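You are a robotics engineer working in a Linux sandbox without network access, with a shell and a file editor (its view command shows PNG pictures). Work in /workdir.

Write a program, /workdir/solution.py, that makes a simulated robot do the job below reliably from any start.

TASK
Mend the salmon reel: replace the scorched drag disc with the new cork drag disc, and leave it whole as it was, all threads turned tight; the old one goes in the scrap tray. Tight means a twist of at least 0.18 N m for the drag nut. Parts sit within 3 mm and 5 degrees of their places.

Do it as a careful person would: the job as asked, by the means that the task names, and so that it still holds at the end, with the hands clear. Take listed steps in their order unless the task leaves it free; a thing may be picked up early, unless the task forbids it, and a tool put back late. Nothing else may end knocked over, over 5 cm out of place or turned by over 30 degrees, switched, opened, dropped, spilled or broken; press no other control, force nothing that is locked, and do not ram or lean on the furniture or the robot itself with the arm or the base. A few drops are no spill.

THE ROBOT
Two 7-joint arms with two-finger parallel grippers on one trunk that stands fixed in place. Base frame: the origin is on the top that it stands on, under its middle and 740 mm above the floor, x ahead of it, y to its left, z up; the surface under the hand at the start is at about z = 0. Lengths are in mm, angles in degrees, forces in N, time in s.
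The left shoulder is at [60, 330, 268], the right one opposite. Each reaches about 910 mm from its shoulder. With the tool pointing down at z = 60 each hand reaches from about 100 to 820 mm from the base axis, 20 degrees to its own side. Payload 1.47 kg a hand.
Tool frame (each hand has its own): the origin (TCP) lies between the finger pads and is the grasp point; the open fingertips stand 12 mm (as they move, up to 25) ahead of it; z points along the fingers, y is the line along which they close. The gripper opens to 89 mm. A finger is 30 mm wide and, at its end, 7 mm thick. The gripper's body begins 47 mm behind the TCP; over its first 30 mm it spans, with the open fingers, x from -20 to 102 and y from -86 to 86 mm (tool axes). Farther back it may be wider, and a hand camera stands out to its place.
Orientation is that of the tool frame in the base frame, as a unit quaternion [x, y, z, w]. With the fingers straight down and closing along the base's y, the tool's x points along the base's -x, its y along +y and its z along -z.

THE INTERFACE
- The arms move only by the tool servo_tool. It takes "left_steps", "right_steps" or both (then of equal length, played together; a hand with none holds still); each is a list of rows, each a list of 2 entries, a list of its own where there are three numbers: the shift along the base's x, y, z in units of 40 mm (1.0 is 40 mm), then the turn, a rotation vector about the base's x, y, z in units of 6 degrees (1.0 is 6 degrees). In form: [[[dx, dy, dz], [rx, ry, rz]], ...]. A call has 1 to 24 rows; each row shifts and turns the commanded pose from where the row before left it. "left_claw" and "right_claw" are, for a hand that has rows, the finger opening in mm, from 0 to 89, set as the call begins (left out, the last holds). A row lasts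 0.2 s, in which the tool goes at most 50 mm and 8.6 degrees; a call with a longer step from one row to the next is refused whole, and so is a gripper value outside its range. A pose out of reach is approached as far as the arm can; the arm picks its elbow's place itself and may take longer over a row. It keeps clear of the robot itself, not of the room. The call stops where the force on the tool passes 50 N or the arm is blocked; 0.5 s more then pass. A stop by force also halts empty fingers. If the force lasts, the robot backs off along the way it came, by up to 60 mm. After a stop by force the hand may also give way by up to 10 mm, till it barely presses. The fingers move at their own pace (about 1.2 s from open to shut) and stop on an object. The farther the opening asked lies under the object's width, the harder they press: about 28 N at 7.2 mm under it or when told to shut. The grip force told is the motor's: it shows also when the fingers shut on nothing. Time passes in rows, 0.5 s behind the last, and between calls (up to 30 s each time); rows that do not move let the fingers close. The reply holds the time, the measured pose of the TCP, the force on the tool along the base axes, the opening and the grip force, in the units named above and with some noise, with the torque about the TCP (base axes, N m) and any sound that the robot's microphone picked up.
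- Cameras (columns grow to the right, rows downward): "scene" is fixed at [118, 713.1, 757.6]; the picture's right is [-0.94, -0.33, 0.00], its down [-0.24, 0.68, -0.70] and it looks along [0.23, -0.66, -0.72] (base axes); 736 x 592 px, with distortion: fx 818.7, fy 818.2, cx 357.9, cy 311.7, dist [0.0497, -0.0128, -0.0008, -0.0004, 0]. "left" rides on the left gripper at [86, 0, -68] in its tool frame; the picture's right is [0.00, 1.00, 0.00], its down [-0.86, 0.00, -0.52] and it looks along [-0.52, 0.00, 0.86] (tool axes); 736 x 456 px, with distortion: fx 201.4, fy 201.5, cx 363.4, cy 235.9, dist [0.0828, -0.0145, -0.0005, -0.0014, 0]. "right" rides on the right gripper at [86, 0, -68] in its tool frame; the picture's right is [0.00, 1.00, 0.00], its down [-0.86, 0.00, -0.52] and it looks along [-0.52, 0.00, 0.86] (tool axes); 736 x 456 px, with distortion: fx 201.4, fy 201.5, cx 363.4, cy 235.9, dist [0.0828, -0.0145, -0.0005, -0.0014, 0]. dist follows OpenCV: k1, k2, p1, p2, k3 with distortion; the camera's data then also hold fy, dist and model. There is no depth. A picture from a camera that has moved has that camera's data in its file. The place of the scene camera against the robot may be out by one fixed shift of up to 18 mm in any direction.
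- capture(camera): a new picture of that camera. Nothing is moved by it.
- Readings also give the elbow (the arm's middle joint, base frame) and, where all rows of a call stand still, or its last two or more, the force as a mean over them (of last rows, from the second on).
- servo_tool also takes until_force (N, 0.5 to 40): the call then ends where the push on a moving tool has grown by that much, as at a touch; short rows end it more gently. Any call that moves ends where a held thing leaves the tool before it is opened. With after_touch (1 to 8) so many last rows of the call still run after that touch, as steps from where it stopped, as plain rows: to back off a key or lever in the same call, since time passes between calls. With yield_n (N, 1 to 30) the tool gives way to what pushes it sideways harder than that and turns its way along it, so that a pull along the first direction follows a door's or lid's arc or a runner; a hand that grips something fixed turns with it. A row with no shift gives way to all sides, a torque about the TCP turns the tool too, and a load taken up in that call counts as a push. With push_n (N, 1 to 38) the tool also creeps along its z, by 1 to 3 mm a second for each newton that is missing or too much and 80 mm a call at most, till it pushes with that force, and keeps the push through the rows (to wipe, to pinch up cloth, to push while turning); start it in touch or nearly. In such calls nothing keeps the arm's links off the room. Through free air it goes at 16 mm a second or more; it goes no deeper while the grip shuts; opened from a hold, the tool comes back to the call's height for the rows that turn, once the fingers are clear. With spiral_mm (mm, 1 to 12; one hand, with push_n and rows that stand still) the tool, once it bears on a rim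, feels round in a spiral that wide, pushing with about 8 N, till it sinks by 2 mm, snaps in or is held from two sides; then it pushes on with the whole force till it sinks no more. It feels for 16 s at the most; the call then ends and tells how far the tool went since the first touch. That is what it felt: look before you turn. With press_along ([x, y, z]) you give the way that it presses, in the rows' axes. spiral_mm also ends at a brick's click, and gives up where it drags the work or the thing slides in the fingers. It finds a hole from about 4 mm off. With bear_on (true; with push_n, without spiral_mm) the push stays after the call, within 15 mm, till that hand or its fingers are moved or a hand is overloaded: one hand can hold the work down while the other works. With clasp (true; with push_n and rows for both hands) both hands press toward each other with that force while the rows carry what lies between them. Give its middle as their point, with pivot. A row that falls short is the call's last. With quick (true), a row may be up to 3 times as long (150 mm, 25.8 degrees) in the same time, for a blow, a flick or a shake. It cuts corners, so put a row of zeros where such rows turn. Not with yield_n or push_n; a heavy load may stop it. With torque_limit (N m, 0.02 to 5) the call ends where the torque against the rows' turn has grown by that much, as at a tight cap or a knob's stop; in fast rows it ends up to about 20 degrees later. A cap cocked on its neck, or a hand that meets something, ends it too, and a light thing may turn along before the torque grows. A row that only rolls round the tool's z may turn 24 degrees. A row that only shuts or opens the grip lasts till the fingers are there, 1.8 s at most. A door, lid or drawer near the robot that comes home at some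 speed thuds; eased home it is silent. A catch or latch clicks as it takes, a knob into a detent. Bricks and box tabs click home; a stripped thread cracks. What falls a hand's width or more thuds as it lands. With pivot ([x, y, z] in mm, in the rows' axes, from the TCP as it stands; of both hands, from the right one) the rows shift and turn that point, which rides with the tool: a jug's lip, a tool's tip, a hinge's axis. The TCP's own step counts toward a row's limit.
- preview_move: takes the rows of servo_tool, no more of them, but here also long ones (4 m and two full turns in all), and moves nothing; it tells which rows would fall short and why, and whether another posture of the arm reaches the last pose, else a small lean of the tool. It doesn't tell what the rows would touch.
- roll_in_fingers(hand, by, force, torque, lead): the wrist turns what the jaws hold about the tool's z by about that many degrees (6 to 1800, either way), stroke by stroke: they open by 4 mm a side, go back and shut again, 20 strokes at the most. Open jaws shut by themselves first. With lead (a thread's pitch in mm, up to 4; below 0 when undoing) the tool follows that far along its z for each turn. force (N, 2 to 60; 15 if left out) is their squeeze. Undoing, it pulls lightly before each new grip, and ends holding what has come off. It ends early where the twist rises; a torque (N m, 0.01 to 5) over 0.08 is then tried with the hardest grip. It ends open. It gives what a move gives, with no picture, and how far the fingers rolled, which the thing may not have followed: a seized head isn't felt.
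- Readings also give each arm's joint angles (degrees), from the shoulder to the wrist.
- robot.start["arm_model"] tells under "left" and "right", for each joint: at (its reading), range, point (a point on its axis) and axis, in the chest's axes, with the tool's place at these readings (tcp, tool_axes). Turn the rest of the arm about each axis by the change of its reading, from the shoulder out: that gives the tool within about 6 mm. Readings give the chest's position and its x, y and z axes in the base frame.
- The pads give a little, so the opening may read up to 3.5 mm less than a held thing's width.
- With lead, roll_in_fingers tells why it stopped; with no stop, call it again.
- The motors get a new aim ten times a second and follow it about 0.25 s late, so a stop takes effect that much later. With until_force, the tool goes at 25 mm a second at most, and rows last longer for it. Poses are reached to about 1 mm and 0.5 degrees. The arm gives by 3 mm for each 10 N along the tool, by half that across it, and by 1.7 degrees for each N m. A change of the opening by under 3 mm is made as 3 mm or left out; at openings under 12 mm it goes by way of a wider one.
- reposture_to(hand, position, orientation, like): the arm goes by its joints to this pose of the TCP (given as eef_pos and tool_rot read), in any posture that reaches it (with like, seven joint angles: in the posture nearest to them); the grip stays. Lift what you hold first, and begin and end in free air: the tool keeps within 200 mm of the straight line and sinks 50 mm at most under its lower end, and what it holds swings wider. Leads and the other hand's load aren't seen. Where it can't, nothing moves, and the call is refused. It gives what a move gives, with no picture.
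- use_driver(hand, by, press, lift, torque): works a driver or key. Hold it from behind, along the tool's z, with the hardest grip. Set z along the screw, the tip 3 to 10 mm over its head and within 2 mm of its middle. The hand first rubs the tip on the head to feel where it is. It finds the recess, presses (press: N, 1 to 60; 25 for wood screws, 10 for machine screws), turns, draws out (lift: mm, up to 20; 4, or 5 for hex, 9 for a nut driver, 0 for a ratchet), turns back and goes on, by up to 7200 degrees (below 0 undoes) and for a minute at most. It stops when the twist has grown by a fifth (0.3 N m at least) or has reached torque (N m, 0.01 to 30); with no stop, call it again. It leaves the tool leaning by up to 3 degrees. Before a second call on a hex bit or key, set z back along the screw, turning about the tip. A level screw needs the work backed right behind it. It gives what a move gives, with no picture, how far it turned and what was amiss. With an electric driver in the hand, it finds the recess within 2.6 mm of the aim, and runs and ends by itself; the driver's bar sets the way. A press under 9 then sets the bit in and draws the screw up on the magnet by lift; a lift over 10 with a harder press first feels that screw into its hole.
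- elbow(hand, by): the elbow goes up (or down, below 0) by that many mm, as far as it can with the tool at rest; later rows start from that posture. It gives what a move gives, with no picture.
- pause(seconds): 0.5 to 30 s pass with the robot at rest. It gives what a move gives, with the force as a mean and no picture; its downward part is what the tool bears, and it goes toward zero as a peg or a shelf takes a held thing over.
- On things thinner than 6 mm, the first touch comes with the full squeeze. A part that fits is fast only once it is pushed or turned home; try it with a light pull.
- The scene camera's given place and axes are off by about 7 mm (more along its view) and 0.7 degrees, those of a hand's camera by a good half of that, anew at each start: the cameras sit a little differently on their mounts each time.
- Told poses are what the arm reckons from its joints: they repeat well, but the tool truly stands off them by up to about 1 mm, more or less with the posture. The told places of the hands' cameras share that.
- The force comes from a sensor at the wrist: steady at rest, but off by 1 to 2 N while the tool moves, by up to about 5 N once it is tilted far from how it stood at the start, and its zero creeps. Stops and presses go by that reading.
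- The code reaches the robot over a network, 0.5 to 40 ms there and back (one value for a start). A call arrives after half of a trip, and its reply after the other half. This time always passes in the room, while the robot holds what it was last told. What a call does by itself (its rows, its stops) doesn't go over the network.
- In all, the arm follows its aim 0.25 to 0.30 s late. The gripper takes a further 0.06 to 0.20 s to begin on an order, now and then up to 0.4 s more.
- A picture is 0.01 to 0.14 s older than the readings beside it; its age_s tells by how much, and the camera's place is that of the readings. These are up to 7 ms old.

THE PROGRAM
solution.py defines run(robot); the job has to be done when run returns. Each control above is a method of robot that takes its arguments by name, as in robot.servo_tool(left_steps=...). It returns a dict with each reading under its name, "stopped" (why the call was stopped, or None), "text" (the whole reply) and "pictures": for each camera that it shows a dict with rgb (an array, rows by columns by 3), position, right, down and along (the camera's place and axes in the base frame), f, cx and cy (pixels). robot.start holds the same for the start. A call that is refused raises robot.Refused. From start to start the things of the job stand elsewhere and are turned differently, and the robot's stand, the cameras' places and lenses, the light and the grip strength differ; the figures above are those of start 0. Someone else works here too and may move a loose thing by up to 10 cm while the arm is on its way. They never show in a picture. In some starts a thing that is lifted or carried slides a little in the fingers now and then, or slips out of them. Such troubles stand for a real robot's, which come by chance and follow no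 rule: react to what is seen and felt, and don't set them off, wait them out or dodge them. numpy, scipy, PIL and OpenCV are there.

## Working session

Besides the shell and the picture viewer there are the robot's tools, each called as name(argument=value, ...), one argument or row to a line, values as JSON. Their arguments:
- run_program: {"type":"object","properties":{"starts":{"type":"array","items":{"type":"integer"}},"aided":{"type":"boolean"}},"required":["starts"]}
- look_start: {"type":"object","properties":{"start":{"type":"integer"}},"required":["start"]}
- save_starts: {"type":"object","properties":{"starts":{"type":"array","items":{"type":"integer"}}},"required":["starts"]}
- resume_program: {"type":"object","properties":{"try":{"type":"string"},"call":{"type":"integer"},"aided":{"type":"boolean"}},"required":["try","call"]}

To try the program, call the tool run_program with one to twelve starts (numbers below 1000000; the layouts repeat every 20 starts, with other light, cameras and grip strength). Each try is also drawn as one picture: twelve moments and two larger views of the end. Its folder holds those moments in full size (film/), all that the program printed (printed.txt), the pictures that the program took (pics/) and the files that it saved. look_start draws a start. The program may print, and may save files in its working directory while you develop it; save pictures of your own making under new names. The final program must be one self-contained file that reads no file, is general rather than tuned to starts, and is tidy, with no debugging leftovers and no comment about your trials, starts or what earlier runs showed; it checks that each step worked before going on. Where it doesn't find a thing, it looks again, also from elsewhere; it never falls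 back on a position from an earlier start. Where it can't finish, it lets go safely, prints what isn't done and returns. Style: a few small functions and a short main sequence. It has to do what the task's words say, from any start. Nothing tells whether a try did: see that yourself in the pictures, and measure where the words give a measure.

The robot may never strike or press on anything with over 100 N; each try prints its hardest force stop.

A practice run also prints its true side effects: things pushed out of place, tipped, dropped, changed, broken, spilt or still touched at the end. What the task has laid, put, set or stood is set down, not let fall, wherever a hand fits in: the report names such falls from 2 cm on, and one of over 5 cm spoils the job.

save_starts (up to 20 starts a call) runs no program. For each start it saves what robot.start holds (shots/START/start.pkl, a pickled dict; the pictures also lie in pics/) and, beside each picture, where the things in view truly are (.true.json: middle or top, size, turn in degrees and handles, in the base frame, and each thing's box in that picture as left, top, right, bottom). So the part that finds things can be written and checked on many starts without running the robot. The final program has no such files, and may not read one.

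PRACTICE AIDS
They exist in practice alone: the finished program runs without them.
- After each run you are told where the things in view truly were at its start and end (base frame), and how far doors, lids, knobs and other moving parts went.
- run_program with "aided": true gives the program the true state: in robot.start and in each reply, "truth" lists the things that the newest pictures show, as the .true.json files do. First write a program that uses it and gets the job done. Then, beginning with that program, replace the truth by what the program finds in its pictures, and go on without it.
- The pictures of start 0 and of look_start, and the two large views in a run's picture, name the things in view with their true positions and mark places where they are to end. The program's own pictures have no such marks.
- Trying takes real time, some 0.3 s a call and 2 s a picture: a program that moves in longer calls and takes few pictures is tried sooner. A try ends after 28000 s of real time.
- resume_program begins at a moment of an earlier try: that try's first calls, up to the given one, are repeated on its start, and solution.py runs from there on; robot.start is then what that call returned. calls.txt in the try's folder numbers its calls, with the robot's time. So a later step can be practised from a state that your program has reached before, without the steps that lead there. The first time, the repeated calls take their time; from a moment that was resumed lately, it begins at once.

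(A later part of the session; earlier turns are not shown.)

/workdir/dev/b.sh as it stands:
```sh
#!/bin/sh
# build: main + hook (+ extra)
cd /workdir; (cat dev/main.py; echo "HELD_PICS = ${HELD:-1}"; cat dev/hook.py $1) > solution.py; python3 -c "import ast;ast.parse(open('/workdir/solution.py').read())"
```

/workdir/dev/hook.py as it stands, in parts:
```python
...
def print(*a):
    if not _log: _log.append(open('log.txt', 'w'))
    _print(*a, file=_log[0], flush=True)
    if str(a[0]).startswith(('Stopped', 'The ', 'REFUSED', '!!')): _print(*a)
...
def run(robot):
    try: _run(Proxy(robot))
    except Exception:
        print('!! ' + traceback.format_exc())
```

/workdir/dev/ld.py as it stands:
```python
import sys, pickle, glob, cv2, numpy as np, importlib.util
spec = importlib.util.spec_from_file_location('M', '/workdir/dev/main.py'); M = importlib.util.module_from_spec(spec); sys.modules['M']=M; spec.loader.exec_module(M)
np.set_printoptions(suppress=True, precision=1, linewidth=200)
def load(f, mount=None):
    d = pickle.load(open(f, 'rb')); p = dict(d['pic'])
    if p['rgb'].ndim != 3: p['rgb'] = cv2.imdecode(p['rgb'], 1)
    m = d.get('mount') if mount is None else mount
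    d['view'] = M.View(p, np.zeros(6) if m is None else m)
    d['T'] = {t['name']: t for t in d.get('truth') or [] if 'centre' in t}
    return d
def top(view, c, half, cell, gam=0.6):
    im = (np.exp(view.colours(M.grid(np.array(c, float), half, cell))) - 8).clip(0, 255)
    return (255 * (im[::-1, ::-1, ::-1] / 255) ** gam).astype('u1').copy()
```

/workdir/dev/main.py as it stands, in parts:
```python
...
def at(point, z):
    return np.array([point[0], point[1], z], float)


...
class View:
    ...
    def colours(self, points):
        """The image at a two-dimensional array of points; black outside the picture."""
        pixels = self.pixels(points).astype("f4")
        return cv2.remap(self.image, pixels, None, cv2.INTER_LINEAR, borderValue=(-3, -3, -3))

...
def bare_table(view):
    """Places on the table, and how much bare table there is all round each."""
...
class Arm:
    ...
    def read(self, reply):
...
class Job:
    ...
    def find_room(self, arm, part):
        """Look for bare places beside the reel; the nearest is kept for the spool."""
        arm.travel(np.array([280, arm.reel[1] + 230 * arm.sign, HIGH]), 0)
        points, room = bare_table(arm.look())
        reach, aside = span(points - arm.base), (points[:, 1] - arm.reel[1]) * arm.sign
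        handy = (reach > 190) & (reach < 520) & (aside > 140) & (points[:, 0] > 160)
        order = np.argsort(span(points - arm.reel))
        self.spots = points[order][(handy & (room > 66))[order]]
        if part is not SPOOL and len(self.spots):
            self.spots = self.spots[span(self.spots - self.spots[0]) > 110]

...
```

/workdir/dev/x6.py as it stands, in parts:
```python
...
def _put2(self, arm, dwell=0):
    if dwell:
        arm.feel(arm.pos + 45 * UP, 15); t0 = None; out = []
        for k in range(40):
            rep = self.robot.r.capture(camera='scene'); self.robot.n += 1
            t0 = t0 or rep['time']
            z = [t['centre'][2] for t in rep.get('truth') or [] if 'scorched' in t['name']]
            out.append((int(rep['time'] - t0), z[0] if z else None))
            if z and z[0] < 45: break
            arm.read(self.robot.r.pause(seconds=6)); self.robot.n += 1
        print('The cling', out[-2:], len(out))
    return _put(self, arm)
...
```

run_program(
  starts=[1,2,3,5,6,8,9,10,12,14,15,17],
  aided=true,
)

```text
start 1: the program ran to its end; ended at 284 s after 205 calls; force stops 0; side effects: reel spool is still touched; picture: runs/034_start1/film.png
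truly, at the start (base frame, mm): cork drag disc middle [180.0, 285.0, 18.0], turned -66.0 degrees; reel spool middle [260.0, 100.0, 64.0], turned -90.0 degrees; thrust collar middle [260.0, 100.0, 84.0], turned -90.0 degrees; drag nut middle [260.0, 100.0, 101.0], turned -90.0 degrees; reel scrap top [330.0, -210.0, 4.0], turned -90.0 degrees; reel leaflet middle [538.0, 12.0, 133.0], turned -102.0 degrees; disc rest middle [180.0, 285.0, 7.0], turned -66.0 degrees; scrap tray middle [330.0, -210.0, 11.0], turned -90.0 degrees
truly, at the end (base frame, mm): cork drag disc middle [180.0, 285.0, 18.0], turned -66.0 degrees; reel spool middle [260.0, 100.0, 111.0], turned -90.0 degrees; thrust collar middle [211.0, -140.0, 5.0], turned -90.0 degrees; drag nut middle [199.0, -51.0, 12.0], turned 28.0 degrees; reel scrap top [330.0, -210.0, 4.0], turned -90.0 degrees; disc rest middle [180.0, 285.0, 7.0], turned -66.0 degrees; reel leaflet middle [538.0, 12.0, 133.0], turned -102.0 degrees; scrap tray middle [330.0, -210.0, 11.0], turned -90.0 degrees
!! Traceback (most recent call last):
  File "solution.py", line 802, in run
    try: _run(Proxy(robot))
         ~~~~^^^^^^^^^^^^^^
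  File "solution.py", line 715, in run
    step()
    ~~~~^^
  File "solution.py", line 706, in <lambda>
    ("take off the spool", lambda: job.take_off(SPOOL, dwell=90)),
                                   ~~~~~~~~~~~~^^^^^^^^^^^^^^^^^
  File "solution.py", line 671, in take_off
    self.bring(self.right, part, lambda arm: self.put_aside(arm, dwell))
    ~~~~~~~~~~^^^^^^^^^^^^^^^^^^^^^^^^^^^^^^^^^^^^^^^^^^^^^^^^^^^^^^^^^^
  File "solution.py", line 549, in bring
    if deliver(arm):
       ~~~~~~~^^^^^
  File "solution.py", line 671, in <lambda>
    self.bring(self.right, part, lambda arm: self.put_aside(arm, dwell))
                                             ~~~~~~~~~~~~~~^^^^^^^^^^^^
  File "solution.py", line 812, in _put2
    t0 = t0 or rep['time']
               ~~~^^^^^^^^
KeyError: 'time'

start 2: the program ran to its end; ended at 289 s after 208 calls; force stops 0; side effects: reel spool is still touched; picture: runs/034_start2/film.png
truly, at the start (base frame, mm): cork drag disc middle [187.0, 292.0, 18.0], turned -107.0 degrees; reel spool middle [210.0, 50.0, 64.0], turned -90.0 degrees; thrust collar middle [210.0, 50.0, 84.0], turned -90.0 degrees; drag nut middle [210.0, 50.0, 101.0], turned -90.0 degrees; reel scrap top [280.0, -260.0, 4.0], turned -90.0 degrees; reel leaflet middle [487.0, 59.0, 133.0], turned -90.0 degrees; disc rest middle [187.0, 292.0, 7.0], turned -107.0 degrees; scrap tray middle [280.0, -260.0, 11.0], turned -90.0 degrees
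truly, at the end (base frame, mm): cork drag disc middle [187.0, 292.0, 18.0], turned -107.0 degrees; reel spool middle [210.0, 50.0, 110.0], turned -90.0 degrees; thrust collar middle [407.0, -230.0, 5.0], turned -90.0 degrees; drag nut middle [163.0, -147.0, 12.0], turned 24.0 degrees; reel scrap top [280.0, -260.0, 4.0], turned -90.0 degrees; reel leaflet middle [487.0, 59.0, 133.0], turned -90.0 degrees; disc rest middle [187.0, 292.0, 7.0], turned -107.0 degrees; scrap tray middle [280.0, -260.0, 11.0], turned -90.0 degrees
!! Traceback (most recent call last):
  File "solution.py", line 802, in run
    try: _run(Proxy(robot))
         ~~~~^^^^^^^^^^^^^^
  File "solution.py", line 715, in run
    step()
    ~~~~^^
  File "solution.py", line 706, in <lambda>
    ("take off the spool", lambda: job.take_off(SPOOL, dwell=90)),
                                   ~~~~~~~~~~~~^^^^^^^^^^^^^^^^^
  File "solution.py", line 671, in take_off
    self.bring(self.right, part, lambda arm: self.put_aside(arm, dwell))
    ~~~~~~~~~~^^^^^^^^^^^^^^^^^^^^^^^^^^^^^^^^^^^^^^^^^^^^^^^^^^^^^^^^^^
  File "solution.py", line 549, in bring
    if deliver(arm):
       ~~~~~~~^^^^^
  File "solution.py", line 671, in <lambda>
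    self.bring(self.right, part, lambda arm: self.put_aside(arm, dwell))
                                             ~~~~~~~~~~~~~~^^^^^^^^^^^^
  File "solution.py", line 812, in _put2
    t0 = t0 or rep['time']
               ~~~^^^^^^^^
KeyError: 'time'

start 3: the program ran to its end; ended at 283 s after 208 calls; force stops 0; side effects: reel spool is still touched; picture: runs/034_start3/film.png
truly, at the start (base frame, mm): cork drag disc middle [114.0, 107.0, 18.0], turned -89.0 degrees; reel spool middle [260.0, 0.0, 64.0], turned -90.0 degrees; thrust collar middle [260.0, 0.0, 84.0], turned -90.0 degrees; drag nut middle [260.0, 0.0, 101.0], turned -90.0 degrees; reel scrap top [330.0, -310.0, 4.0], turned -90.0 degrees; scrap tray middle [330.0, -310.0, 11.0], turned -90.0 degrees; reel leaflet middle [582.0, -9.0, 133.0], turned -78.0 degrees
truly, at the end (base frame, mm): cork drag disc middle [114.0, 107.0, 18.0], turned -89.0 degrees; reel spool middle [260.0, 0.0, 111.0], turned -90.0 degrees; thrust collar middle [413.0, -142.0, 5.0], turned -90.0 degrees; drag nut middle [316.0, -150.0, 12.0], turned 33.0 degrees; reel scrap top [330.0, -310.0, 4.0], turned -90.0 degrees; disc rest middle [114.0, 107.0, 7.0], turned -89.0 degrees; reel leaflet middle [582.0, -9.0, 133.0], turned -78.0 degrees; scrap tray middle [330.0, -310.0, 11.0], turned -90.0 degrees
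!! Traceback (most recent call last):
  File "solution.py", line 802, in run
    try: _run(Proxy(robot))
         ~~~~^^^^^^^^^^^^^^
  File "solution.py", line 715, in run
    step()
    ~~~~^^
  File "solution.py", line 706, in <lambda>
    ("take off the spool", lambda: job.take_off(SPOOL, dwell=90)),
                                   ~~~~~~~~~~~~^^^^^^^^^^^^^^^^^
  File "solution.py", line 671, in take_off
    self.bring(self.right, part, lambda arm: self.put_aside(arm, dwell))
    ~~~~~~~~~~^^^^^^^^^^^^^^^^^^^^^^^^^^^^^^^^^^^^^^^^^^^^^^^^^^^^^^^^^^
  File "solution.py", line 549, in bring
    if deliver(arm):
       ~~~~~~~^^^^^
  File "solution.py", line 671, in <lambda>
    self.bring(self.right, part, lambda arm: self.put_aside(arm, dwell))
                                             ~~~~~~~~~~~~~~^^^^^^^^^^^^
  File "solution.py", line 812, in _put2
    t0 = t0 or rep['time']
               ~~~^^^^^^^^
KeyError: 'time'

start 5: the program ran to its end; ended at 286 s after 208 calls; force stops 0; side effects: reel spool is still touched; picture: runs/034_start5/film.png
truly, at the start (base frame, mm): cork drag disc middle [97.0, 211.0, 18.0], turned -59.0 degrees; reel spool middle [210.0, 50.0, 64.0], turned -90.0 degrees; thrust collar middle [210.0, 50.0, 84.0], turned -90.0 degrees; drag nut middle [210.0, 50.0, 101.0], turned -90.0 degrees; reel scrap top [280.0, -260.0, 4.0], turned -90.0 degrees; reel leaflet middle [520.0, 152.0, 133.0], turned -95.0 degrees; scrap tray middle [280.0, -260.0, 11.0], turned -90.0 degrees; disc rest middle [97.0, 211.0, 7.0], turned -59.0 degrees
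truly, at the end (base frame, mm): cork drag disc middle [97.0, 211.0, 18.0], turned -59.0 degrees; reel spool middle [210.0, 50.0, 110.0], turned -90.0 degrees; thrust collar middle [369.0, -110.0, 5.0], turned -90.0 degrees; drag nut middle [162.0, -155.0, 12.0], turned 24.0 degrees; reel scrap top [280.0, -260.0, 4.0], turned -90.0 degrees; disc rest middle [97.0, 211.0, 7.0], turned -59.0 degrees; reel leaflet middle [520.0, 152.0, 133.0], turned -95.0 degrees; scrap tray middle [280.0, -260.0, 11.0], turned -90.0 degrees
!! Traceback (most recent call last):
  File "solution.py", line 802, in run
    try: _run(Proxy(robot))
         ~~~~^^^^^^^^^^^^^^
  File "solution.py", line 715, in run
    step()
    ~~~~^^
  File "solution.py", line 706, in <lambda>
    ("take off the spool", lambda: job.take_off(SPOOL, dwell=90)),
                                   ~~~~~~~~~~~~^^^^^^^^^^^^^^^^^
  File "solution.py", line 671, in take_off
    self.bring(self.right, part, lambda arm: self.put_aside(arm, dwell))
    ~~~~~~~~~~^^^^^^^^^^^^^^^^^^^^^^^^^^^^^^^^^^^^^^^^^^^^^^^^^^^^^^^^^^
  File "solution.py", line 549, in bring
    if deliver(arm):
       ~~~~~~~^^^^^
  File "solution.py", line 671, in <lambda>
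    self.bring(self.right, part, lambda arm: self.put_aside(arm, dwell))
                                             ~~~~~~~~~~~~~~^^^^^^^^^^^^
  File "solution.py", line 812, in _put2
    t0 = t0 or rep['time']
               ~~~^^^^^^^^
KeyError: 'time'

start 6: the program ran to its end; ended at 303 s after 217 calls; force stops 0; side effects: reel spool is still touched; picture: runs/034_start6/film.png
truly, at the start (base frame, mm): cork drag disc middle [193.0, 204.0, 18.0], turned -87.0 degrees; reel spool middle [160.0, 50.0, 64.0], turned -90.0 degrees; thrust collar middle [160.0, 50.0, 84.0], turned -90.0 degrees; drag nut middle [160.0, 50.0, 101.0], turned -90.0 degrees; reel scrap top [230.0, -260.0, 4.0], turned -90.0 degrees; reel leaflet middle [485.0, -56.0, 133.0], turned -99.0 degrees; disc rest middle [193.0, 204.0, 7.0], turned -87.0 degrees; scrap tray middle [230.0, -260.0, 11.0], turned -90.0 degrees
truly, at the end (base frame, mm): cork drag disc middle [193.0, 204.0, 18.0], turned -87.0 degrees; reel spool middle [160.0, 50.0, 110.0], turned -90.0 degrees; thrust collar middle [240.0, -402.0, 5.0], turned -91.0 degrees; drag nut middle [351.0, -324.0, 12.0], turned 18.0 degrees; reel scrap top [230.0, -260.0, 4.0], turned -90.0 degrees; disc rest middle [193.0, 204.0, 7.0], turned -87.0 degrees; reel leaflet middle [485.0, -56.0, 133.0], turned -99.0 degrees; scrap tray middle [230.0, -260.0, 11.0], turned -90.0 degrees
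!! Traceback (most recent call last):
  File "solution.py", line 802, in run
    try: _run(Proxy(robot))
         ~~~~^^^^^^^^^^^^^^
  File "solution.py", line 715, in run
    step()
    ~~~~^^
  File "solution.py", line 706, in <lambda>
    ("take off the spool", lambda: job.take_off(SPOOL, dwell=90)),
                                   ~~~~~~~~~~~~^^^^^^^^^^^^^^^^^
  File "solution.py", line 671, in take_off
    self.bring(self.right, part, lambda arm: self.put_aside(arm, dwell))
    ~~~~~~~~~~^^^^^^^^^^^^^^^^^^^^^^^^^^^^^^^^^^^^^^^^^^^^^^^^^^^^^^^^^^
  File "solution.py", line 549, in bring
    if deliver(arm):
       ~~~~~~~^^^^^
  File "solution.py", line 671, in <lambda>
    self.bring(self.right, part, lambda arm: self.put_aside(arm, dwell))
                                             ~~~~~~~~~~~~~~^^^^^^^^^^^^
  File "solution.py", line 812, in _put2
    t0 = t0 or rep['time']
               ~~~^^^^^^^^
KeyError: 'time'

start 8: the program ran to its end; ended at 291 s after 210 calls; force stops 0; side effects: reel spool is still touched; picture: runs/034_start8/film.png
truly, at the start (base frame, mm): cork drag disc middle [231.0, 158.0, 18.0], turned -78.0 degrees; reel spool middle [210.0, -50.0, 64.0], turned -90.0 degrees; thrust collar middle [210.0, -50.0, 84.0], turned -90.0 degrees; drag nut middle [210.0, -50.0, 101.0], turned -90.0 degrees; reel scrap top [280.0, -360.0, 4.0], turned -90.0 degrees; reel leaflet middle [477.0, 56.0, 133.0], turned -81.0 degrees; disc rest middle [231.0, 158.0, 7.0], turned -78.0 degrees; scrap tray middle [280.0, -360.0, 11.0], turned -90.0 degrees
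truly, at the end (base frame, mm): cork drag disc middle [231.0, 158.0, 18.0], turned -78.0 degrees; reel spool middle [210.0, -51.0, 111.0], turned -90.0 degrees; thrust collar middle [405.0, -307.0, 5.0], turned -89.0 degrees; drag nut middle [371.0, -219.0, 12.0], turned 29.0 degrees; reel scrap top [280.0, -360.0, 4.0], turned -90.0 degrees; disc rest middle [231.0, 158.0, 7.0], turned -78.0 degrees; reel leaflet middle [477.0, 56.0, 133.0], turned -81.0 degrees; scrap tray middle [280.0, -360.0, 11.0], turned -90.0 degrees
!! Traceback (most recent call last):
  File "solution.py", line 802, in run
    try: _run(Proxy(robot))
         ~~~~^^^^^^^^^^^^^^
  File "solution.py", line 715, in run
    step()
    ~~~~^^
  File "solution.py", line 706, in <lambda>
    ("take off the spool", lambda: job.take_off(SPOOL, dwell=90)),
                                   ~~~~~~~~~~~~^^^^^^^^^^^^^^^^^
  File "solution.py", line 671, in take_off
    self.bring(self.right, part, lambda arm: self.put_aside(arm, dwell))
    ~~~~~~~~~~^^^^^^^^^^^^^^^^^^^^^^^^^^^^^^^^^^^^^^^^^^^^^^^^^^^^^^^^^^
  File "solution.py", line 549, in bring
    if deliver(arm):
       ~~~~~~~^^^^^
  File "solution.py", line 671, in <lambda>
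    self.bring(self.right, part, lambda arm: self.put_aside(arm, dwell))
                                             ~~~~~~~~~~~~~~^^^^^^^^^^^^
  File "solution.py", line 812, in _put2
    t0 = t0 or rep['time']
               ~~~^^^^^^^^
KeyError: 'time'

start 9: the program ran to its end; ended at 289 s after 209 calls; force stops 0; side effects: reel spool is still touched; picture: runs/034_start9/film.png
truly, at the start (base frame, mm): cork drag disc middle [190.0, 267.0, 18.0], turned -60.0 degrees; reel spool middle [260.0, 0.0, 64.0], turned -90.0 degrees; thrust collar middle [260.0, 0.0, 84.0], turned -90.0 degrees; drag nut middle [260.0, 0.0, 101.0], turned -90.0 degrees; reel scrap top [330.0, -310.0, 4.0], turned -90.0 degrees; reel leaflet middle [541.0, 2.0, 133.0], turned -83.0 degrees; disc rest middle [190.0, 267.0, 7.0], turned -60.0 degrees; scrap tray middle [330.0, -310.0, 11.0], turned -90.0 degrees
truly, at the end (base frame, mm): cork drag disc middle [190.0, 267.0, 18.0], turned -60.0 degrees; reel spool middle [260.0, 0.0, 111.0], turned -90.0 degrees; thrust collar middle [228.0, -418.0, 5.0], turned -81.0 degrees; drag nut middle [202.0, -149.0, 12.0], turned 35.0 degrees; reel scrap top [330.0, -310.0, 4.0], turned -90.0 degrees; reel leaflet middle [541.0, 2.0, 133.0], turned -83.0 degrees; disc rest middle [190.0, 267.0, 7.0], turned -60.0 degrees; scrap tray middle [330.0, -310.0, 11.0], turned -90.0 degrees
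!! Traceback (most recent call last):
  File "solution.py", line 802, in run
    try: _run(Proxy(robot))
         ~~~~^^^^^^^^^^^^^^
  File "solution.py", line 715, in run
    step()
    ~~~~^^
  File "solution.py", line 706, in <lambda>
    ("take off the spool", lambda: job.take_off(SPOOL, dwell=90)),
                                   ~~~~~~~~~~~~^^^^^^^^^^^^^^^^^
  File "solution.py", line 671, in take_off
    self.bring(self.right, part, lambda arm: self.put_aside(arm, dwell))
    ~~~~~~~~~~^^^^^^^^^^^^^^^^^^^^^^^^^^^^^^^^^^^^^^^^^^^^^^^^^^^^^^^^^^
  File "solution.py", line 549, in bring
    if deliver(arm):
       ~~~~~~~^^^^^
  File "solution.py", line 671, in <lambda>
    self.bring(self.right, part, lambda arm: self.put_aside(arm, dwell))
                                             ~~~~~~~~~~~~~~^^^^^^^^^^^^
  File "solution.py", line 812, in _put2
    t0 = t0 or rep['time']
               ~~~^^^^^^^^
KeyError: 'time'

start 10: the program ran to its end; ended at 288 s after 208 calls; force stops 0; side effects: reel spool is still touched; picture: runs/034_start10/film.png
truly, at the start (base frame, mm): cork drag disc middle [215.0, 408.0, 18.0], turned -114.0 degrees; reel spool middle [160.0, 150.0, 64.0], turned -90.0 degrees; thrust collar middle [160.0, 150.0, 84.0], turned -90.0 degrees; drag nut middle [160.0, 150.0, 101.0], turned -90.0 degrees; reel scrap top [230.0, -160.0, 4.0], turned -90.0 degrees; reel leaflet middle [479.0, 127.0, 133.0], turned -80.0 degrees; disc rest middle [215.0, 408.0, 7.0], turned -114.0 degrees; scrap tray middle [230.0, -160.0, 11.0], turned -90.0 degrees
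truly, at the end (base frame, mm): cork drag disc middle [215.0, 408.0, 18.0], turned -114.0 degrees; reel spool middle [160.0, 150.0, 110.0], turned -90.0 degrees; thrust collar middle [358.0, -130.0, 5.0], turned -90.0 degrees; drag nut middle [318.0, 8.0, 12.0], turned 15.0 degrees; reel scrap top [230.0, -160.0, 4.0], turned -90.0 degrees; disc rest middle [215.0, 408.0, 7.0], turned -114.0 degrees; reel leaflet middle [479.0, 127.0, 133.0], turned -80.0 degrees; scrap tray middle [230.0, -160.0, 11.0], turned -90.0 degrees
!! Traceback (most recent call last):
  File "solution.py", line 802, in run
    try: _run(Proxy(robot))
         ~~~~^^^^^^^^^^^^^^
  File "solution.py", line 715, in run
    step()
    ~~~~^^
  File "solution.py", line 706, in <lambda>
    ("take off the spool", lambda: job.take_off(SPOOL, dwell=90)),
                                   ~~~~~~~~~~~~^^^^^^^^^^^^^^^^^
  File "solution.py", line 671, in take_off
    self.bring(self.right, part, lambda arm: self.put_aside(arm, dwell))
    ~~~~~~~~~~^^^^^^^^^^^^^^^^^^^^^^^^^^^^^^^^^^^^^^^^^^^^^^^^^^^^^^^^^^
  File "solution.py", line 549, in bring
    if deliver(arm):
       ~~~~~~~^^^^^
  File "solution.py", line 671, in <lambda>
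    self.bring(self.right, part, lambda arm: self.put_aside(arm, dwell))
                                             ~~~~~~~~~~~~~~^^^^^^^^^^^^
  File "solution.py", line 812, in _put2
    t0 = t0 or rep['time']
               ~~~^^^^^^^^
KeyError: 'time'

start 12: the program ran to its end; ended at 298 s after 211 calls; force stops 0; side effects: reel spool is still touched; picture: runs/034_start12/film.png
truly, at the start (base frame, mm): cork drag disc middle [193.0, 263.0, 18.0], turned -87.0 degrees; reel spool middle [260.0, 0.0, 64.0], turned -90.0 degrees; thrust collar middle [260.0, 0.0, 84.0], turned -90.0 degrees; drag nut middle [260.0, 0.0, 101.0], turned -90.0 degrees; reel scrap top [330.0, -310.0, 4.0], turned -90.0 degrees; reel leaflet middle [565.0, 115.0, 133.0], turned -101.0 degrees; scrap tray middle [330.0, -310.0, 11.0], turned -90.0 degrees; disc rest middle [193.0, 263.0, 7.0], turned -87.0 degrees
truly, at the end (base frame, mm): cork drag disc middle [193.0, 263.0, 18.0], turned -87.0 degrees; reel spool middle [260.0, 0.0, 110.0], turned -90.0 degrees; thrust collar middle [230.0, -422.0, 5.0], turned -90.0 degrees; drag nut middle [200.0, -154.0, 12.0], turned 34.0 degrees; reel scrap top [330.0, -310.0, 4.0], turned -90.0 degrees; disc rest middle [193.0, 263.0, 7.0], turned -87.0 degrees; reel leaflet middle [565.0, 115.0, 133.0], turned -101.0 degrees; scrap tray middle [330.0, -310.0, 11.0], turned -90.0 degrees
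!! Traceback (most recent call last):
  File "solution.py", line 802, in run
    try: _run(Proxy(robot))
         ~~~~^^^^^^^^^^^^^^
  File "solution.py", line 715, in run
    step()
    ~~~~^^
  File "solution.py", line 706, in <lambda>
    ("take off the spool", lambda: job.take_off(SPOOL, dwell=90)),
                                   ~~~~~~~~~~~~^^^^^^^^^^^^^^^^^
  File "solution.py", line 671, in take_off
    self.bring(self.right, part, lambda arm: self.put_aside(arm, dwell))
    ~~~~~~~~~~^^^^^^^^^^^^^^^^^^^^^^^^^^^^^^^^^^^^^^^^^^^^^^^^^^^^^^^^^^
  File "solution.py", line 549, in bring
    if deliver(arm):
       ~~~~~~~^^^^^
  File "solution.py", line 671, in <lambda>
    self.bring(self.right, part, lambda arm: self.put_aside(arm, dwell))
                                             ~~~~~~~~~~~~~~^^^^^^^^^^^^
  File "solution.py", line 812, in _put2
    t0 = t0 or rep['time']
               ~~~^^^^^^^^
KeyError: 'time'

start 14: the program ran to its end; ended at 258 s after 193 calls; force stops 1, the hardest at 50 N; side effects: none; picture: runs/034_start14/film.png
truly, at the start (base frame, mm): cork drag disc middle [134.0, 201.0, 18.0], turned -86.0 degrees; reel spool middle [160.0, 50.0, 64.0], turned -90.0 degrees; thrust collar middle [160.0, 50.0, 84.0], turned -90.0 degrees; drag nut middle [160.0, 50.0, 101.0], turned -90.0 degrees; reel scrap top [230.0, -260.0, 4.0], turned -90.0 degrees; reel leaflet middle [450.0, 134.0, 133.0], turned -110.0 degrees; disc rest middle [134.0, 201.0, 7.0], turned -86.0 degrees; scrap tray middle [230.0, -260.0, 11.0], turned -90.0 degrees
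truly, at the end (base frame, mm): cork drag disc middle [134.0, 201.0, 18.0], turned -86.0 degrees; reel spool middle [160.0, 50.0, 65.0], turned -90.0 degrees; thrust collar middle [289.0, -55.0, 5.0], turned -90.0 degrees; drag nut middle [316.0, -117.0, 12.0], turned 17.0 degrees; reel scrap top [230.0, -260.0, 4.0], turned -90.0 degrees; reel leaflet middle [459.0, 136.0, 133.0], turned -109.0 degrees; scrap tray middle [230.0, -260.0, 11.0], turned -90.0 degrees; disc rest middle [134.0, 201.0, 7.0], turned -86.0 degrees
Stopped: the right hand does not get to [ 403. -151.   63.]. Not done: take off the thrust collar; take off the spool; put the scorched disc in the tray; fit the cork disc; put back the spool; put back the thrust collar; screw the drag nut tight.

start 15: the program ran to its end; ended at 289 s after 210 calls; force stops 0; side effects: reel spool is still touched; picture: runs/034_start15/film.png
truly, at the start (base frame, mm): cork drag disc middle [256.0, 280.0, 18.0], turned -113.0 degrees; reel spool middle [260.0, 0.0, 64.0], turned -90.0 degrees; thrust collar middle [260.0, 0.0, 84.0], turned -90.0 degrees; drag nut middle [260.0, 0.0, 101.0], turned -90.0 degrees; reel scrap top [330.0, -310.0, 4.0], turned -90.0 degrees; reel leaflet middle [545.0, -125.0, 133.0], turned -97.0 degrees; disc rest middle [256.0, 280.0, 7.0], turned -113.0 degrees; scrap tray middle [330.0, -310.0, 11.0], turned -90.0 degrees
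truly, at the end (base frame, mm): cork drag disc middle [256.0, 280.0, 18.0], turned -113.0 degrees; reel spool middle [260.0, 0.0, 110.0], turned -90.0 degrees; thrust collar middle [231.0, -423.0, 5.0], turned -90.0 degrees; drag nut middle [196.0, -151.0, 12.0], turned 34.0 degrees; reel scrap top [330.0, -310.0, 4.0], turned -90.0 degrees; reel leaflet middle [545.0, -125.0, 133.0], turned -97.0 degrees; disc rest middle [256.0, 280.0, 7.0], turned -113.0 degrees; scrap tray middle [330.0, -310.0, 11.0], turned -90.0 degrees
!! Traceback (most recent call last):
  File "solution.py", line 802, in run
    try: _run(Proxy(robot))
         ~~~~^^^^^^^^^^^^^^
  File "solution.py", line 715, in run
    step()
    ~~~~^^
  File "solution.py", line 706, in <lambda>
    ("take off the spool", lambda: job.take_off(SPOOL, dwell=90)),
                                   ~~~~~~~~~~~~^^^^^^^^^^^^^^^^^
  File "solution.py", line 671, in take_off
    self.bring(self.right, part, lambda arm: self.put_aside(arm, dwell))
    ~~~~~~~~~~^^^^^^^^^^^^^^^^^^^^^^^^^^^^^^^^^^^^^^^^^^^^^^^^^^^^^^^^^^
  File "solution.py", line 549, in bring
    if deliver(arm):
       ~~~~~~~^^^^^
  File "solution.py", line 671, in <lambda>
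    self.bring(self.right, part, lambda arm: self.put_aside(arm, dwell))
                                             ~~~~~~~~~~~~~~^^^^^^^^^^^^
  File "solution.py", line 812, in _put2
    t0 = t0 or rep['time']
               ~~~^^^^^^^^
KeyError: 'time'

start 17: the program ran to its end; ended at 285 s after 205 calls; force stops 0; side effects: reel spool is still touched; picture: runs/034_start17/film.png
truly, at the start (base frame, mm): cork drag disc middle [167.0, 272.0, 18.0], turned -95.0 degrees; reel spool middle [210.0, 0.0, 64.0], turned -90.0 degrees; thrust collar middle [210.0, 0.0, 84.0], turned -90.0 degrees; drag nut middle [210.0, 0.0, 101.0], turned -90.0 degrees; reel scrap top [280.0, -310.0, 4.0], turned -90.0 degrees; reel leaflet middle [514.0, 5.0, 133.0], turned -103.0 degrees; scrap tray middle [280.0, -310.0, 11.0], turned -90.0 degrees; disc rest middle [167.0, 272.0, 7.0], turned -95.0 degrees
truly, at the end (base frame, mm): cork drag disc middle [167.0, 272.0, 18.0], turned -95.0 degrees; reel spool middle [210.0, 0.0, 110.0], turned -90.0 degrees; thrust collar middle [407.0, -353.0, 5.0], turned -83.0 degrees; drag nut middle [405.0, -257.0, 12.0], turned 30.0 degrees; reel scrap top [280.0, -310.0, 4.0], turned -90.0 degrees; reel leaflet middle [514.0, 5.0, 133.0], turned -103.0 degrees; disc rest middle [167.0, 272.0, 7.0], turned -95.0 degrees; scrap tray middle [280.0, -310.0, 11.0], turned -90.0 degrees
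!! Traceback (most recent call last):
  File "solution.py", line 802, in run
    try: _run(Proxy(robot))
         ~~~~^^^^^^^^^^^^^^
  File "solution.py", line 715, in run
    step()
    ~~~~^^
  File "solution.py", line 706, in <lambda>
    ("take off the spool", lambda: job.take_off(SPOOL, dwell=90)),
                                   ~~~~~~~~~~~~^^^^^^^^^^^^^^^^^
  File "solution.py", line 671, in take_off
    self.bring(self.right, part, lambda arm: self.put_aside(arm, dwell))
    ~~~~~~~~~~^^^^^^^^^^^^^^^^^^^^^^^^^^^^^^^^^^^^^^^^^^^^^^^^^^^^^^^^^^
  File "solution.py", line 549, in bring
    if deliver(arm):
       ~~~~~~~^^^^^
  File "solution.py", line 671, in <lambda>
    self.bring(self.right, part, lambda arm: self.put_aside(arm, dwell))
                                             ~~~~~~~~~~~~~~^^^^^^^^^^^^
  File "solution.py", line 812, in _put2
    t0 = t0 or rep['time']
               ~~~^^^^^^^^
KeyError: 'time'
```

```bash
cd /workdir/runs; tail -26 034_start14/log.txt | cut -c1-200; grep -h "find_room (" 034_*/log.txt | awk '{printf "%s %s", $0, (NR%3?"":"\n")}' | sed 's/== find_room//g; s/array//g'; cd ../dev; cat > t10.py <<'E'
from ld import *
ims=[]
for f in sys.argv[1:]:
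    d=load(f); v=d['view']; p,room=M.bare_table(v); k=int(len(room)**.5); room=room.reshape(k,k)[::-1,::-1]
    im=(np.exp(v.colours(p.reshape(k,k,3)))*150).clip(0,255)[::-1,::-1,::-1].astype('u1').copy()
    im[room==0]//=2; im[room>66,1]=255; im=cv2.resize(im,None,fx=1.8,fy=1.8)[130:]
    cv2.putText(im,f[-34:],(4,14),0,0.45,(0,255,255),1); ims.append(im)
while len(ims)%3: ims.append(0*im)
cv2.imwrite('a.png',np.vstack([np.hstack(ims[i:i+3]) for i in range(0,len(ims),3)]))
E
python3 t10.py ../runs/034_start14/*find_room.pkl $(for s in 6 17 1 10; do ls ../runs/034_start$s/*find_room.pkl | head -1; done)
```

```text
176   234 r find_room/travel/move              [ 279.9 -178.9  370.1] e[0.3 0.3] f[-0.2  0.4  0.2] t0.01 w47.7 j[6, -43, 18, 127, 12, 94, 19] 
177   235 r new/find_room/look                 [ 280.  -179.1  369.9] e[0.3 0.3] f[-0.1  0.3  0.2] t0.01 w47.7 j[6, -43, 18, 127, 12, 94, 19] 
178 PIC new/find_room/look
      TRUTH drag nut [ 316. -117.   12.] yaw 17.0 tilt 0
   == find_room ('thrust collar', 3773, array([[ 242.5, -201.7,    0. ]]))
179   238 r travel/follow/move                 [160.   50.2 370.4] e[89.9 -0. ] f[-0.4  0.1  0.2] t0.01 w47.7 j[32, -20, 34, 110, 11, 87, -25] 
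180   239 r travel/follow/lift_elbow           [160.4  49.8 370.3] e[89.8 -0. ] f[-0.1  0.5  0.2] t0.02 w47.7 j[49, -18, 22, 110, 6, 86, -20] 
      > right hand out of reach, approached as far as the arm can: row 1
181   241 r take_from_spindle/travel/move      [160.1  50.4 165.5] e[89.8 -0.1] f[-0.1  0.2  0.4] t0.01 w47.7 j[49, -11, 26, 138, 6, 52, -20] 
182   242 r take_from_spindle/take/move        [160.4  50.5 136.1] e[89.8 -0.1] f[-0.3  0.4  0.3] t0.01 w37.5 j[49, -8, 26, 141, 5, 46, -18] 
183   245 r take_from_spindle/take/feel        [160.6  50.2 104.9] e[89.8 -0.1] f[-0.2  0.3  0.2] t0.01 w37.5 j[48, -3, 27, 143, 3, 40, -17] 
184   246 r take_from_spindle/take/move        [160.2  50.1 106.2] e[89.8 -0.1] f[-0.3  0.3  0.1] t0.02 w37.5 j[48, -4, 27, 143, 3, 40, -17] 
185   248 r take/close_on/grip                 [160.4  50.2 106.9] e[89.8 -0.2] f[-0.1  0.6  0.4] t0.01 w22.0 j[48, -4, 27, 143, 3, 40, -17] 
186   250 r _carry2/carry/feel                 [161.1  50.2 138.1] e[89.8 -0.2] f[-0.4  0.5 -0.2] t0.01 w22.0 j[48, -8, 26, 141, 5, 46, -19] 
187   250 r carry/follow/move                  [213.    5.7 136.9] e[90.6 -0.1] f[-0.1  0.5 -0.2] t0.02 w22.0 j[45, -12, 20, 146, 6, 46, -30] 
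188   252 r carry/follow/move                  [269.4 -40.8  65.9] e[90.8 -0.2] f[-0.5  0.5  0.1] t0.02 w22.0 j[39, -3, 15, 152, 2, 32, -38] 
189   253 r carry/follow/move                  [284.6 -52.7  63.6] e[89.8 -0.2] f[-0.4  0.6  0.3] t0.02 w22.0 j[38, -3, 14, 152, 1, 31, -40] 
190   254 r carry/follow/move                  [289.  -55.1  64.6] e[90.  -0.1] f[-0.3  0.3  0.1] t0.01 w22.0 j[37, -3, 13, 152, 1, 31, -40] the force on the tool passed its limit a
      > stops so far: 1, the hardest at 50 N
Stopped: the right hand does not get to [ 403. -151.   63.]. Not done: take off the thrust collar; take off the spool; put the scorched disc in the tray; fit the cork disc; put back the spool; put bac
191   255 r withdraw/feel                      [289.1 -54.8  60.3] e[90.  -0.1] f[-0.6  0.5  0.2] t0.01 w22.0 j[37, -2, 13, 152, 1, 30, -40] the force on the tool changed by as much
      > stops so far: 1, the hardest at 50 N
192   256 r withdraw/let_go/grip               [288.8 -54.9  60.8] e[90.  -0.1] f[-1.3  0.3  0.8] t0.0 w34.1 j[37, -3, 13, 152, 0, 30, -40] 
      > stops so far: 1, the hardest at 50 N
193   258 r withdraw/rise/move                 [288.  -55.7 259.5] e[90.  -0.2] f[-0.1  0.2  0.1] t0.02 w34.1 j[38, -24, 11, 135, 4, 68, -44] 
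      > stops so far: 1, the hardest at 50 N
    ('drag nut', 2740, ([[ -60.2, -150.7,    0. ]]))     ('thrust collar', 2175, ([[ -50. , -240.3,    0. ]]))     ('spool', 2008, ([[  48.3, -153. ,    0. ]])) 
    ('drag nut', 3199, ([[ 157.9, -143. ,    0. ]]))     ('thrust collar', 3174, ([[ 197.7, -279.5,    0. ]]))     ('spool', 2902, ([[  47.7, -152.8,    0. ]])) 
    ('drag nut', 2914, ([[ -59.3, -153.1,    0. ]]))     ('thrust collar', 2711, ([[ -29.7, -422.3,    0. ]]))     ('spool', 2324, ([[  49.3, -153.5,    0. ]])) 
    ('drag nut', 4235, ([[ 156. , -167.9,    0. ]]))     ('thrust collar', 3773, ([[ 242.5, -201.7,    0. ]]))     ('drag nut', 2933, ([[ -65.4, -150.9,    0. ]])) 
    ('thrust collar', 2676, ([[ -30.3, -422.5,    0. ]]))     ('spool', 2134, ([[  52. , -150.4,    0. ]]))     ('drag nut', 3179, ([[ 194.8, -259.1,    0. ]])) 
    ('thrust collar', 2935, ([[ 196.2, -352. ,    0. ]]))     ('spool', 2979, ([[  54.9, -148.9,    0. ]]))     ('drag nut', 2724, ([[ -46.6, -197.4,    0. ]])) 
    ('thrust collar', 2730, ([[ 196.6, -281. ,    0. ]]))     ('spool', 2716, ([[  52.8, -148. ,    0. ]]))     ('drag nut', 3057, ([[  56. , -151.2,    0. ]])) 
    ('thrust collar', 2765, ([[ 151.8, -142.4,    0. ]]))     ('spool', 3042, ([[ -58., -150.,    0.]]))     ('drag nut', 3140, ([[ -46.3, -206.1,    0. ]])) 
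    ('thrust collar', 3088, ([[ 158.6, -161.8,    0. ]]))     ('spool', 2896, ([[  50.5, -152. ,    0. ]]))     ('drag nut', 2850, ([[ 190.6, -376.5,    0. ]])) 
    ('thrust collar', 2015, ([[  79.9, -451.3,    0. ]]))     ('spool', 1626, ([[  44.2, -152.2,    0. ]]))     ('drag nut', 3387, ([[ 160.8, -170.4,    0. ]])) 
    ('thrust collar', 3166, ([[ 194.2, -257.5,    0. ]]))     ('spool', 3130, ([[  47.2, -152. ,    0. ]]))     ('drag nut', 2886, ([[ -59.7, -148.5,    0. ]])) 
    ('thrust collar', 2650, ([[ -33.1, -420.1,    0. ]]))     ('spool', 2216, ([[  53.9, -148.7,    0. ]])) 
```

View /workdir/dev/a.png

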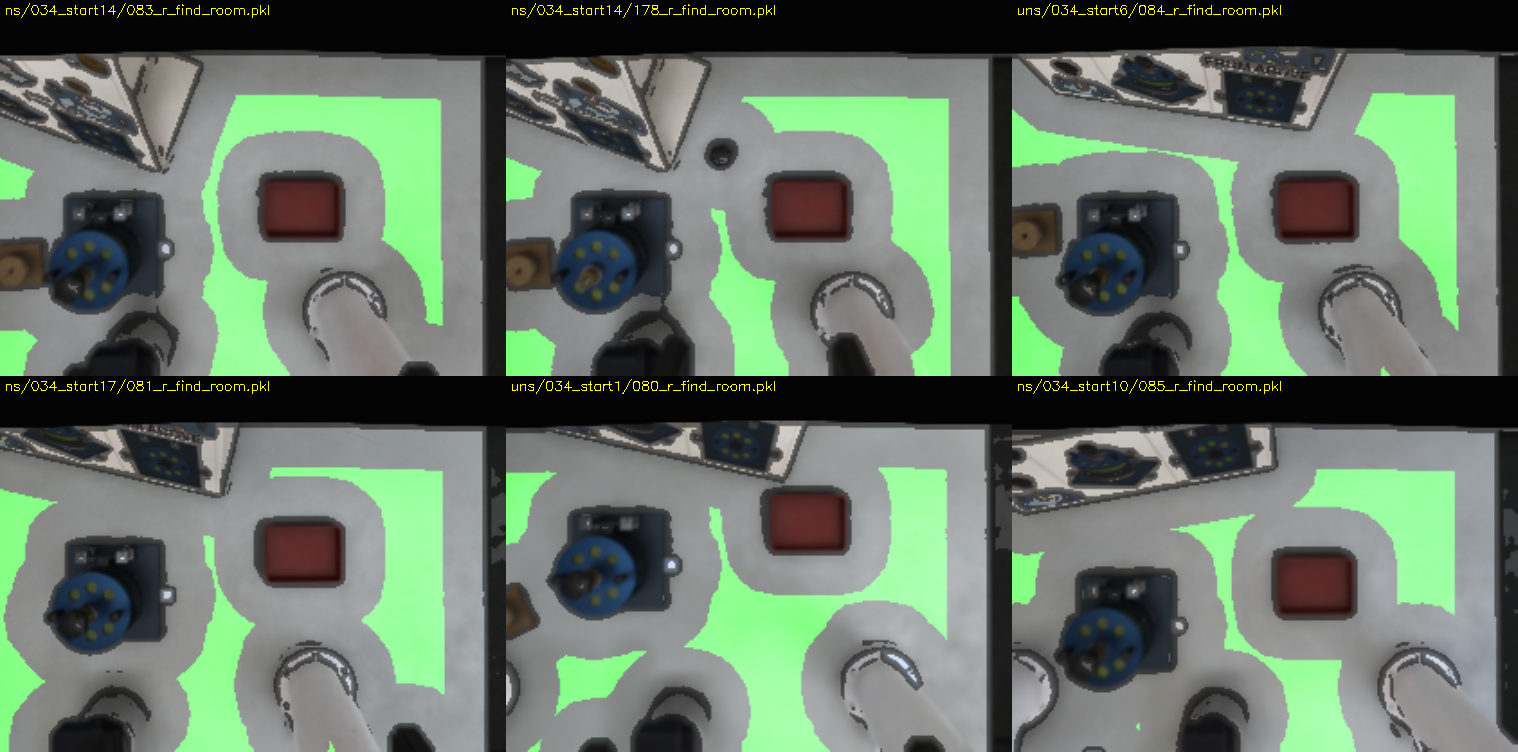

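View /workdir/runs/034_start14/film.png

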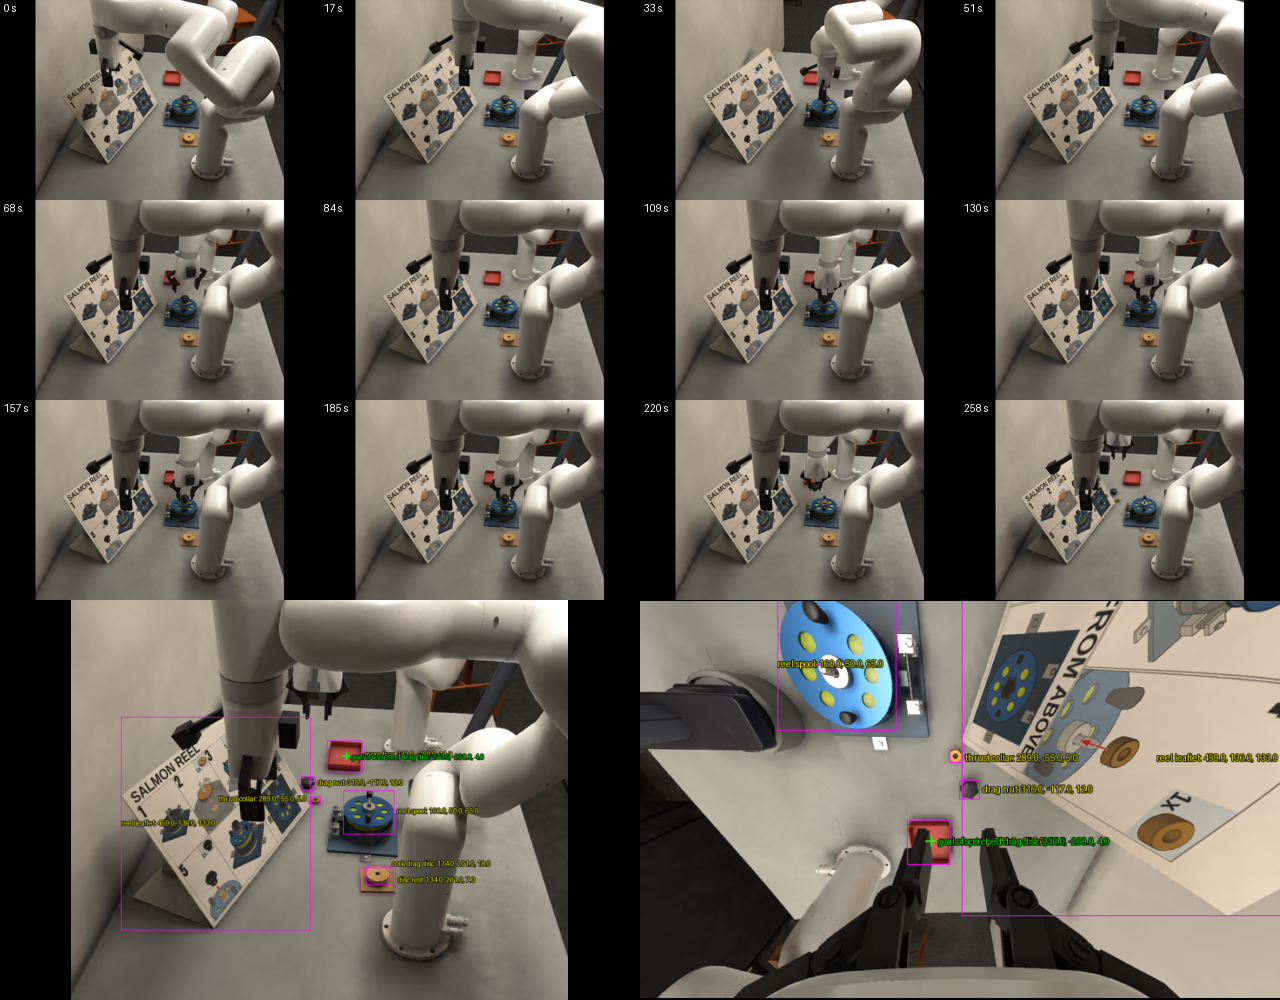

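```bash
cd /workdir/dev; python3 - <<'E'
s=open('main.py').read()
s=s.replace('''        """Look for bare places beside the reel; the nearest is kept for the spool."""''','''        """Look for bare places beside the reel, short of the leaflet; the best is kept for the spool."""''')
s=s.replace('''        reach, aside = span(points - arm.base), (points[:, 1] - arm.reel[1]) * arm.sign
        handy = (reach > 190) & (reach < 520) & (aside > 140) & (points[:, 0] > 160)
        order = np.argsort(span(points - arm.reel))
''','''        reach, offset = span(points - arm.base), points - arm.reel
        handy = (reach > 195) & (reach < 520) & (offset[:, 1] * arm.sign > 140) & (points[:, 0] > 160)
        order = np.argsort(span(offset) + 30 * np.maximum(offset[:, 0] - 90, 0))
''')
open('main.py','w').write(s)
E
sed -i "s/            t0 = t0 or rep\['time'\]/            t0 = 0/; s/int(rep\['time'\] - t0)/6 * k/" x6.py; cat x6.py
cat > t11.py <<'E'
from ld import *
span=M.span
for run in sorted(glob.glob('/workdir/runs/03[04]_*')):
    f=sorted(glob.glob(run+'/*find_room.pkl'))[0]; d=load(f); reel=M.at(d['T']['reel spool']['centre'],0)
    points,room=M.bare_table(d['view']); base=np.array([60,-330,0.]); out=[]
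    for part in 'ncs':
        reach, offset = span(points - base), points - reel
        handy = (reach > 195) & (reach < 520) & (-offset[:, 1] > 140) & (points[:, 0] > 160)
        order = np.argsort(span(offset) + 30 * np.maximum(offset[:, 0] - 90, 0))
        spots=points[order][(handy & (room > 66))[order]]
        if part!='s': spots=spots[span(spots-spots[0])>110]
        out.append((spots[0]-reel)[:2].round().tolist()); room=np.minimum(room,span(points-spots[0])-27)
    print(run[-11:],reel[:2],out)
E
python3 t11.py
```

```text
_put = Job.put_aside
def _put2(self, arm, dwell=0):
    if dwell:
        arm.feel(arm.pos + 45 * UP, 15); t0 = None; out = []
        for k in range(40):
            rep = self.robot.r.capture(camera='scene'); self.robot.n += 1
            t0 = 0
            z = [t['centre'][2] for t in rep.get('truth') or [] if 'scorched' in t['name']]
            out.append((6 * k, z[0] if z else None))
            if z and z[0] < 45: break
            arm.read(self.robot.r.pause(seconds=6)); self.robot.n += 1
        print('The cling', out[-2:], len(out))
    return _put(self, arm)
Job.put_aside = _put2
/030_start0 [260. 100.] [[-54.0, -260.0], [-0.0, -443.0], [-54.0, -149.0]]
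030_start11 [160. 150.] [[90.0, -527.0], [138.0, -443.0], [54.0, -149.0]]
030_start13 [160.   0.] [[55.0, -452.0], [1.0, -530.0], [55.0, -152.0]]
030_start15 [260.   0.] [[-59.0, -150.0], [-29.0, -426.0], [52.0, -150.0]]
/030_start4 [160. -50.] [[3.0, -446.0], [87.0, -488.0], [51.0, -149.0]]
/030_start7 [210.   0.] [[6.0, -448.0], [90.0, -490.0], [48.0, -151.0]]
/034_start1 [260. 100.] [[-60.0, -151.0], [-51.0, -244.0], [51.0, -151.0]]
034_start10 [160. 150.] [[89.0, -530.0], [131.0, -446.0], [47.0, -152.0]]
034_start12 [260.   0.] [[-59.0, -153.0], [-26.0, -426.0], [52.0, -153.0]]
034_start14 [160.  50.] [[81.0, -453.0], [24.0, -531.0], [45.0, -153.0]]
034_start15 [260.   0.] [[-65.0, -151.0], [-29.0, -424.0], [49.0, -151.0]]
034_start17 [210.   0.] [[8.0, -447.0], [89.0, -495.0], [53.0, -150.0]]
/034_start2 [210.  50.] [[-47.0, -197.0], [34.0, -449.0], [52.0, -149.0]]
/034_start3 [260.   0.] [[56.0, -151.0], [-28.0, -427.0], [-61.0, -148.0]]
/034_start5 [210.  50.] [[-47.0, -206.0], [34.0, -452.0], [49.0, -152.0]]
/034_start6 [160.  50.] [[82.0, -451.0], [28.0, -529.0], [46.0, -151.0]]
/034_start8 [210. -50.] [[-25.0, -431.0], [68.0, -452.0], [53.0, -149.0]]
/034_start9 [260.   0.] [[53.0, -151.0], [-28.0, -424.0], [-58.0, -148.0]]
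```

```bash
cd /workdir; python3 - <<'E'
s=open('dev/hook.py').read()
s=s.replace("        print('!! ' + traceback.format_exc())","        print('traceback ' + traceback.format_exc()); print('!! ' + ' | '.join(traceback.format_exc().split('\\n')[-5:]))")
open('dev/hook.py','w').write(s)
E
dev/b.sh dev/x6.py
```

```text
(no output)
```

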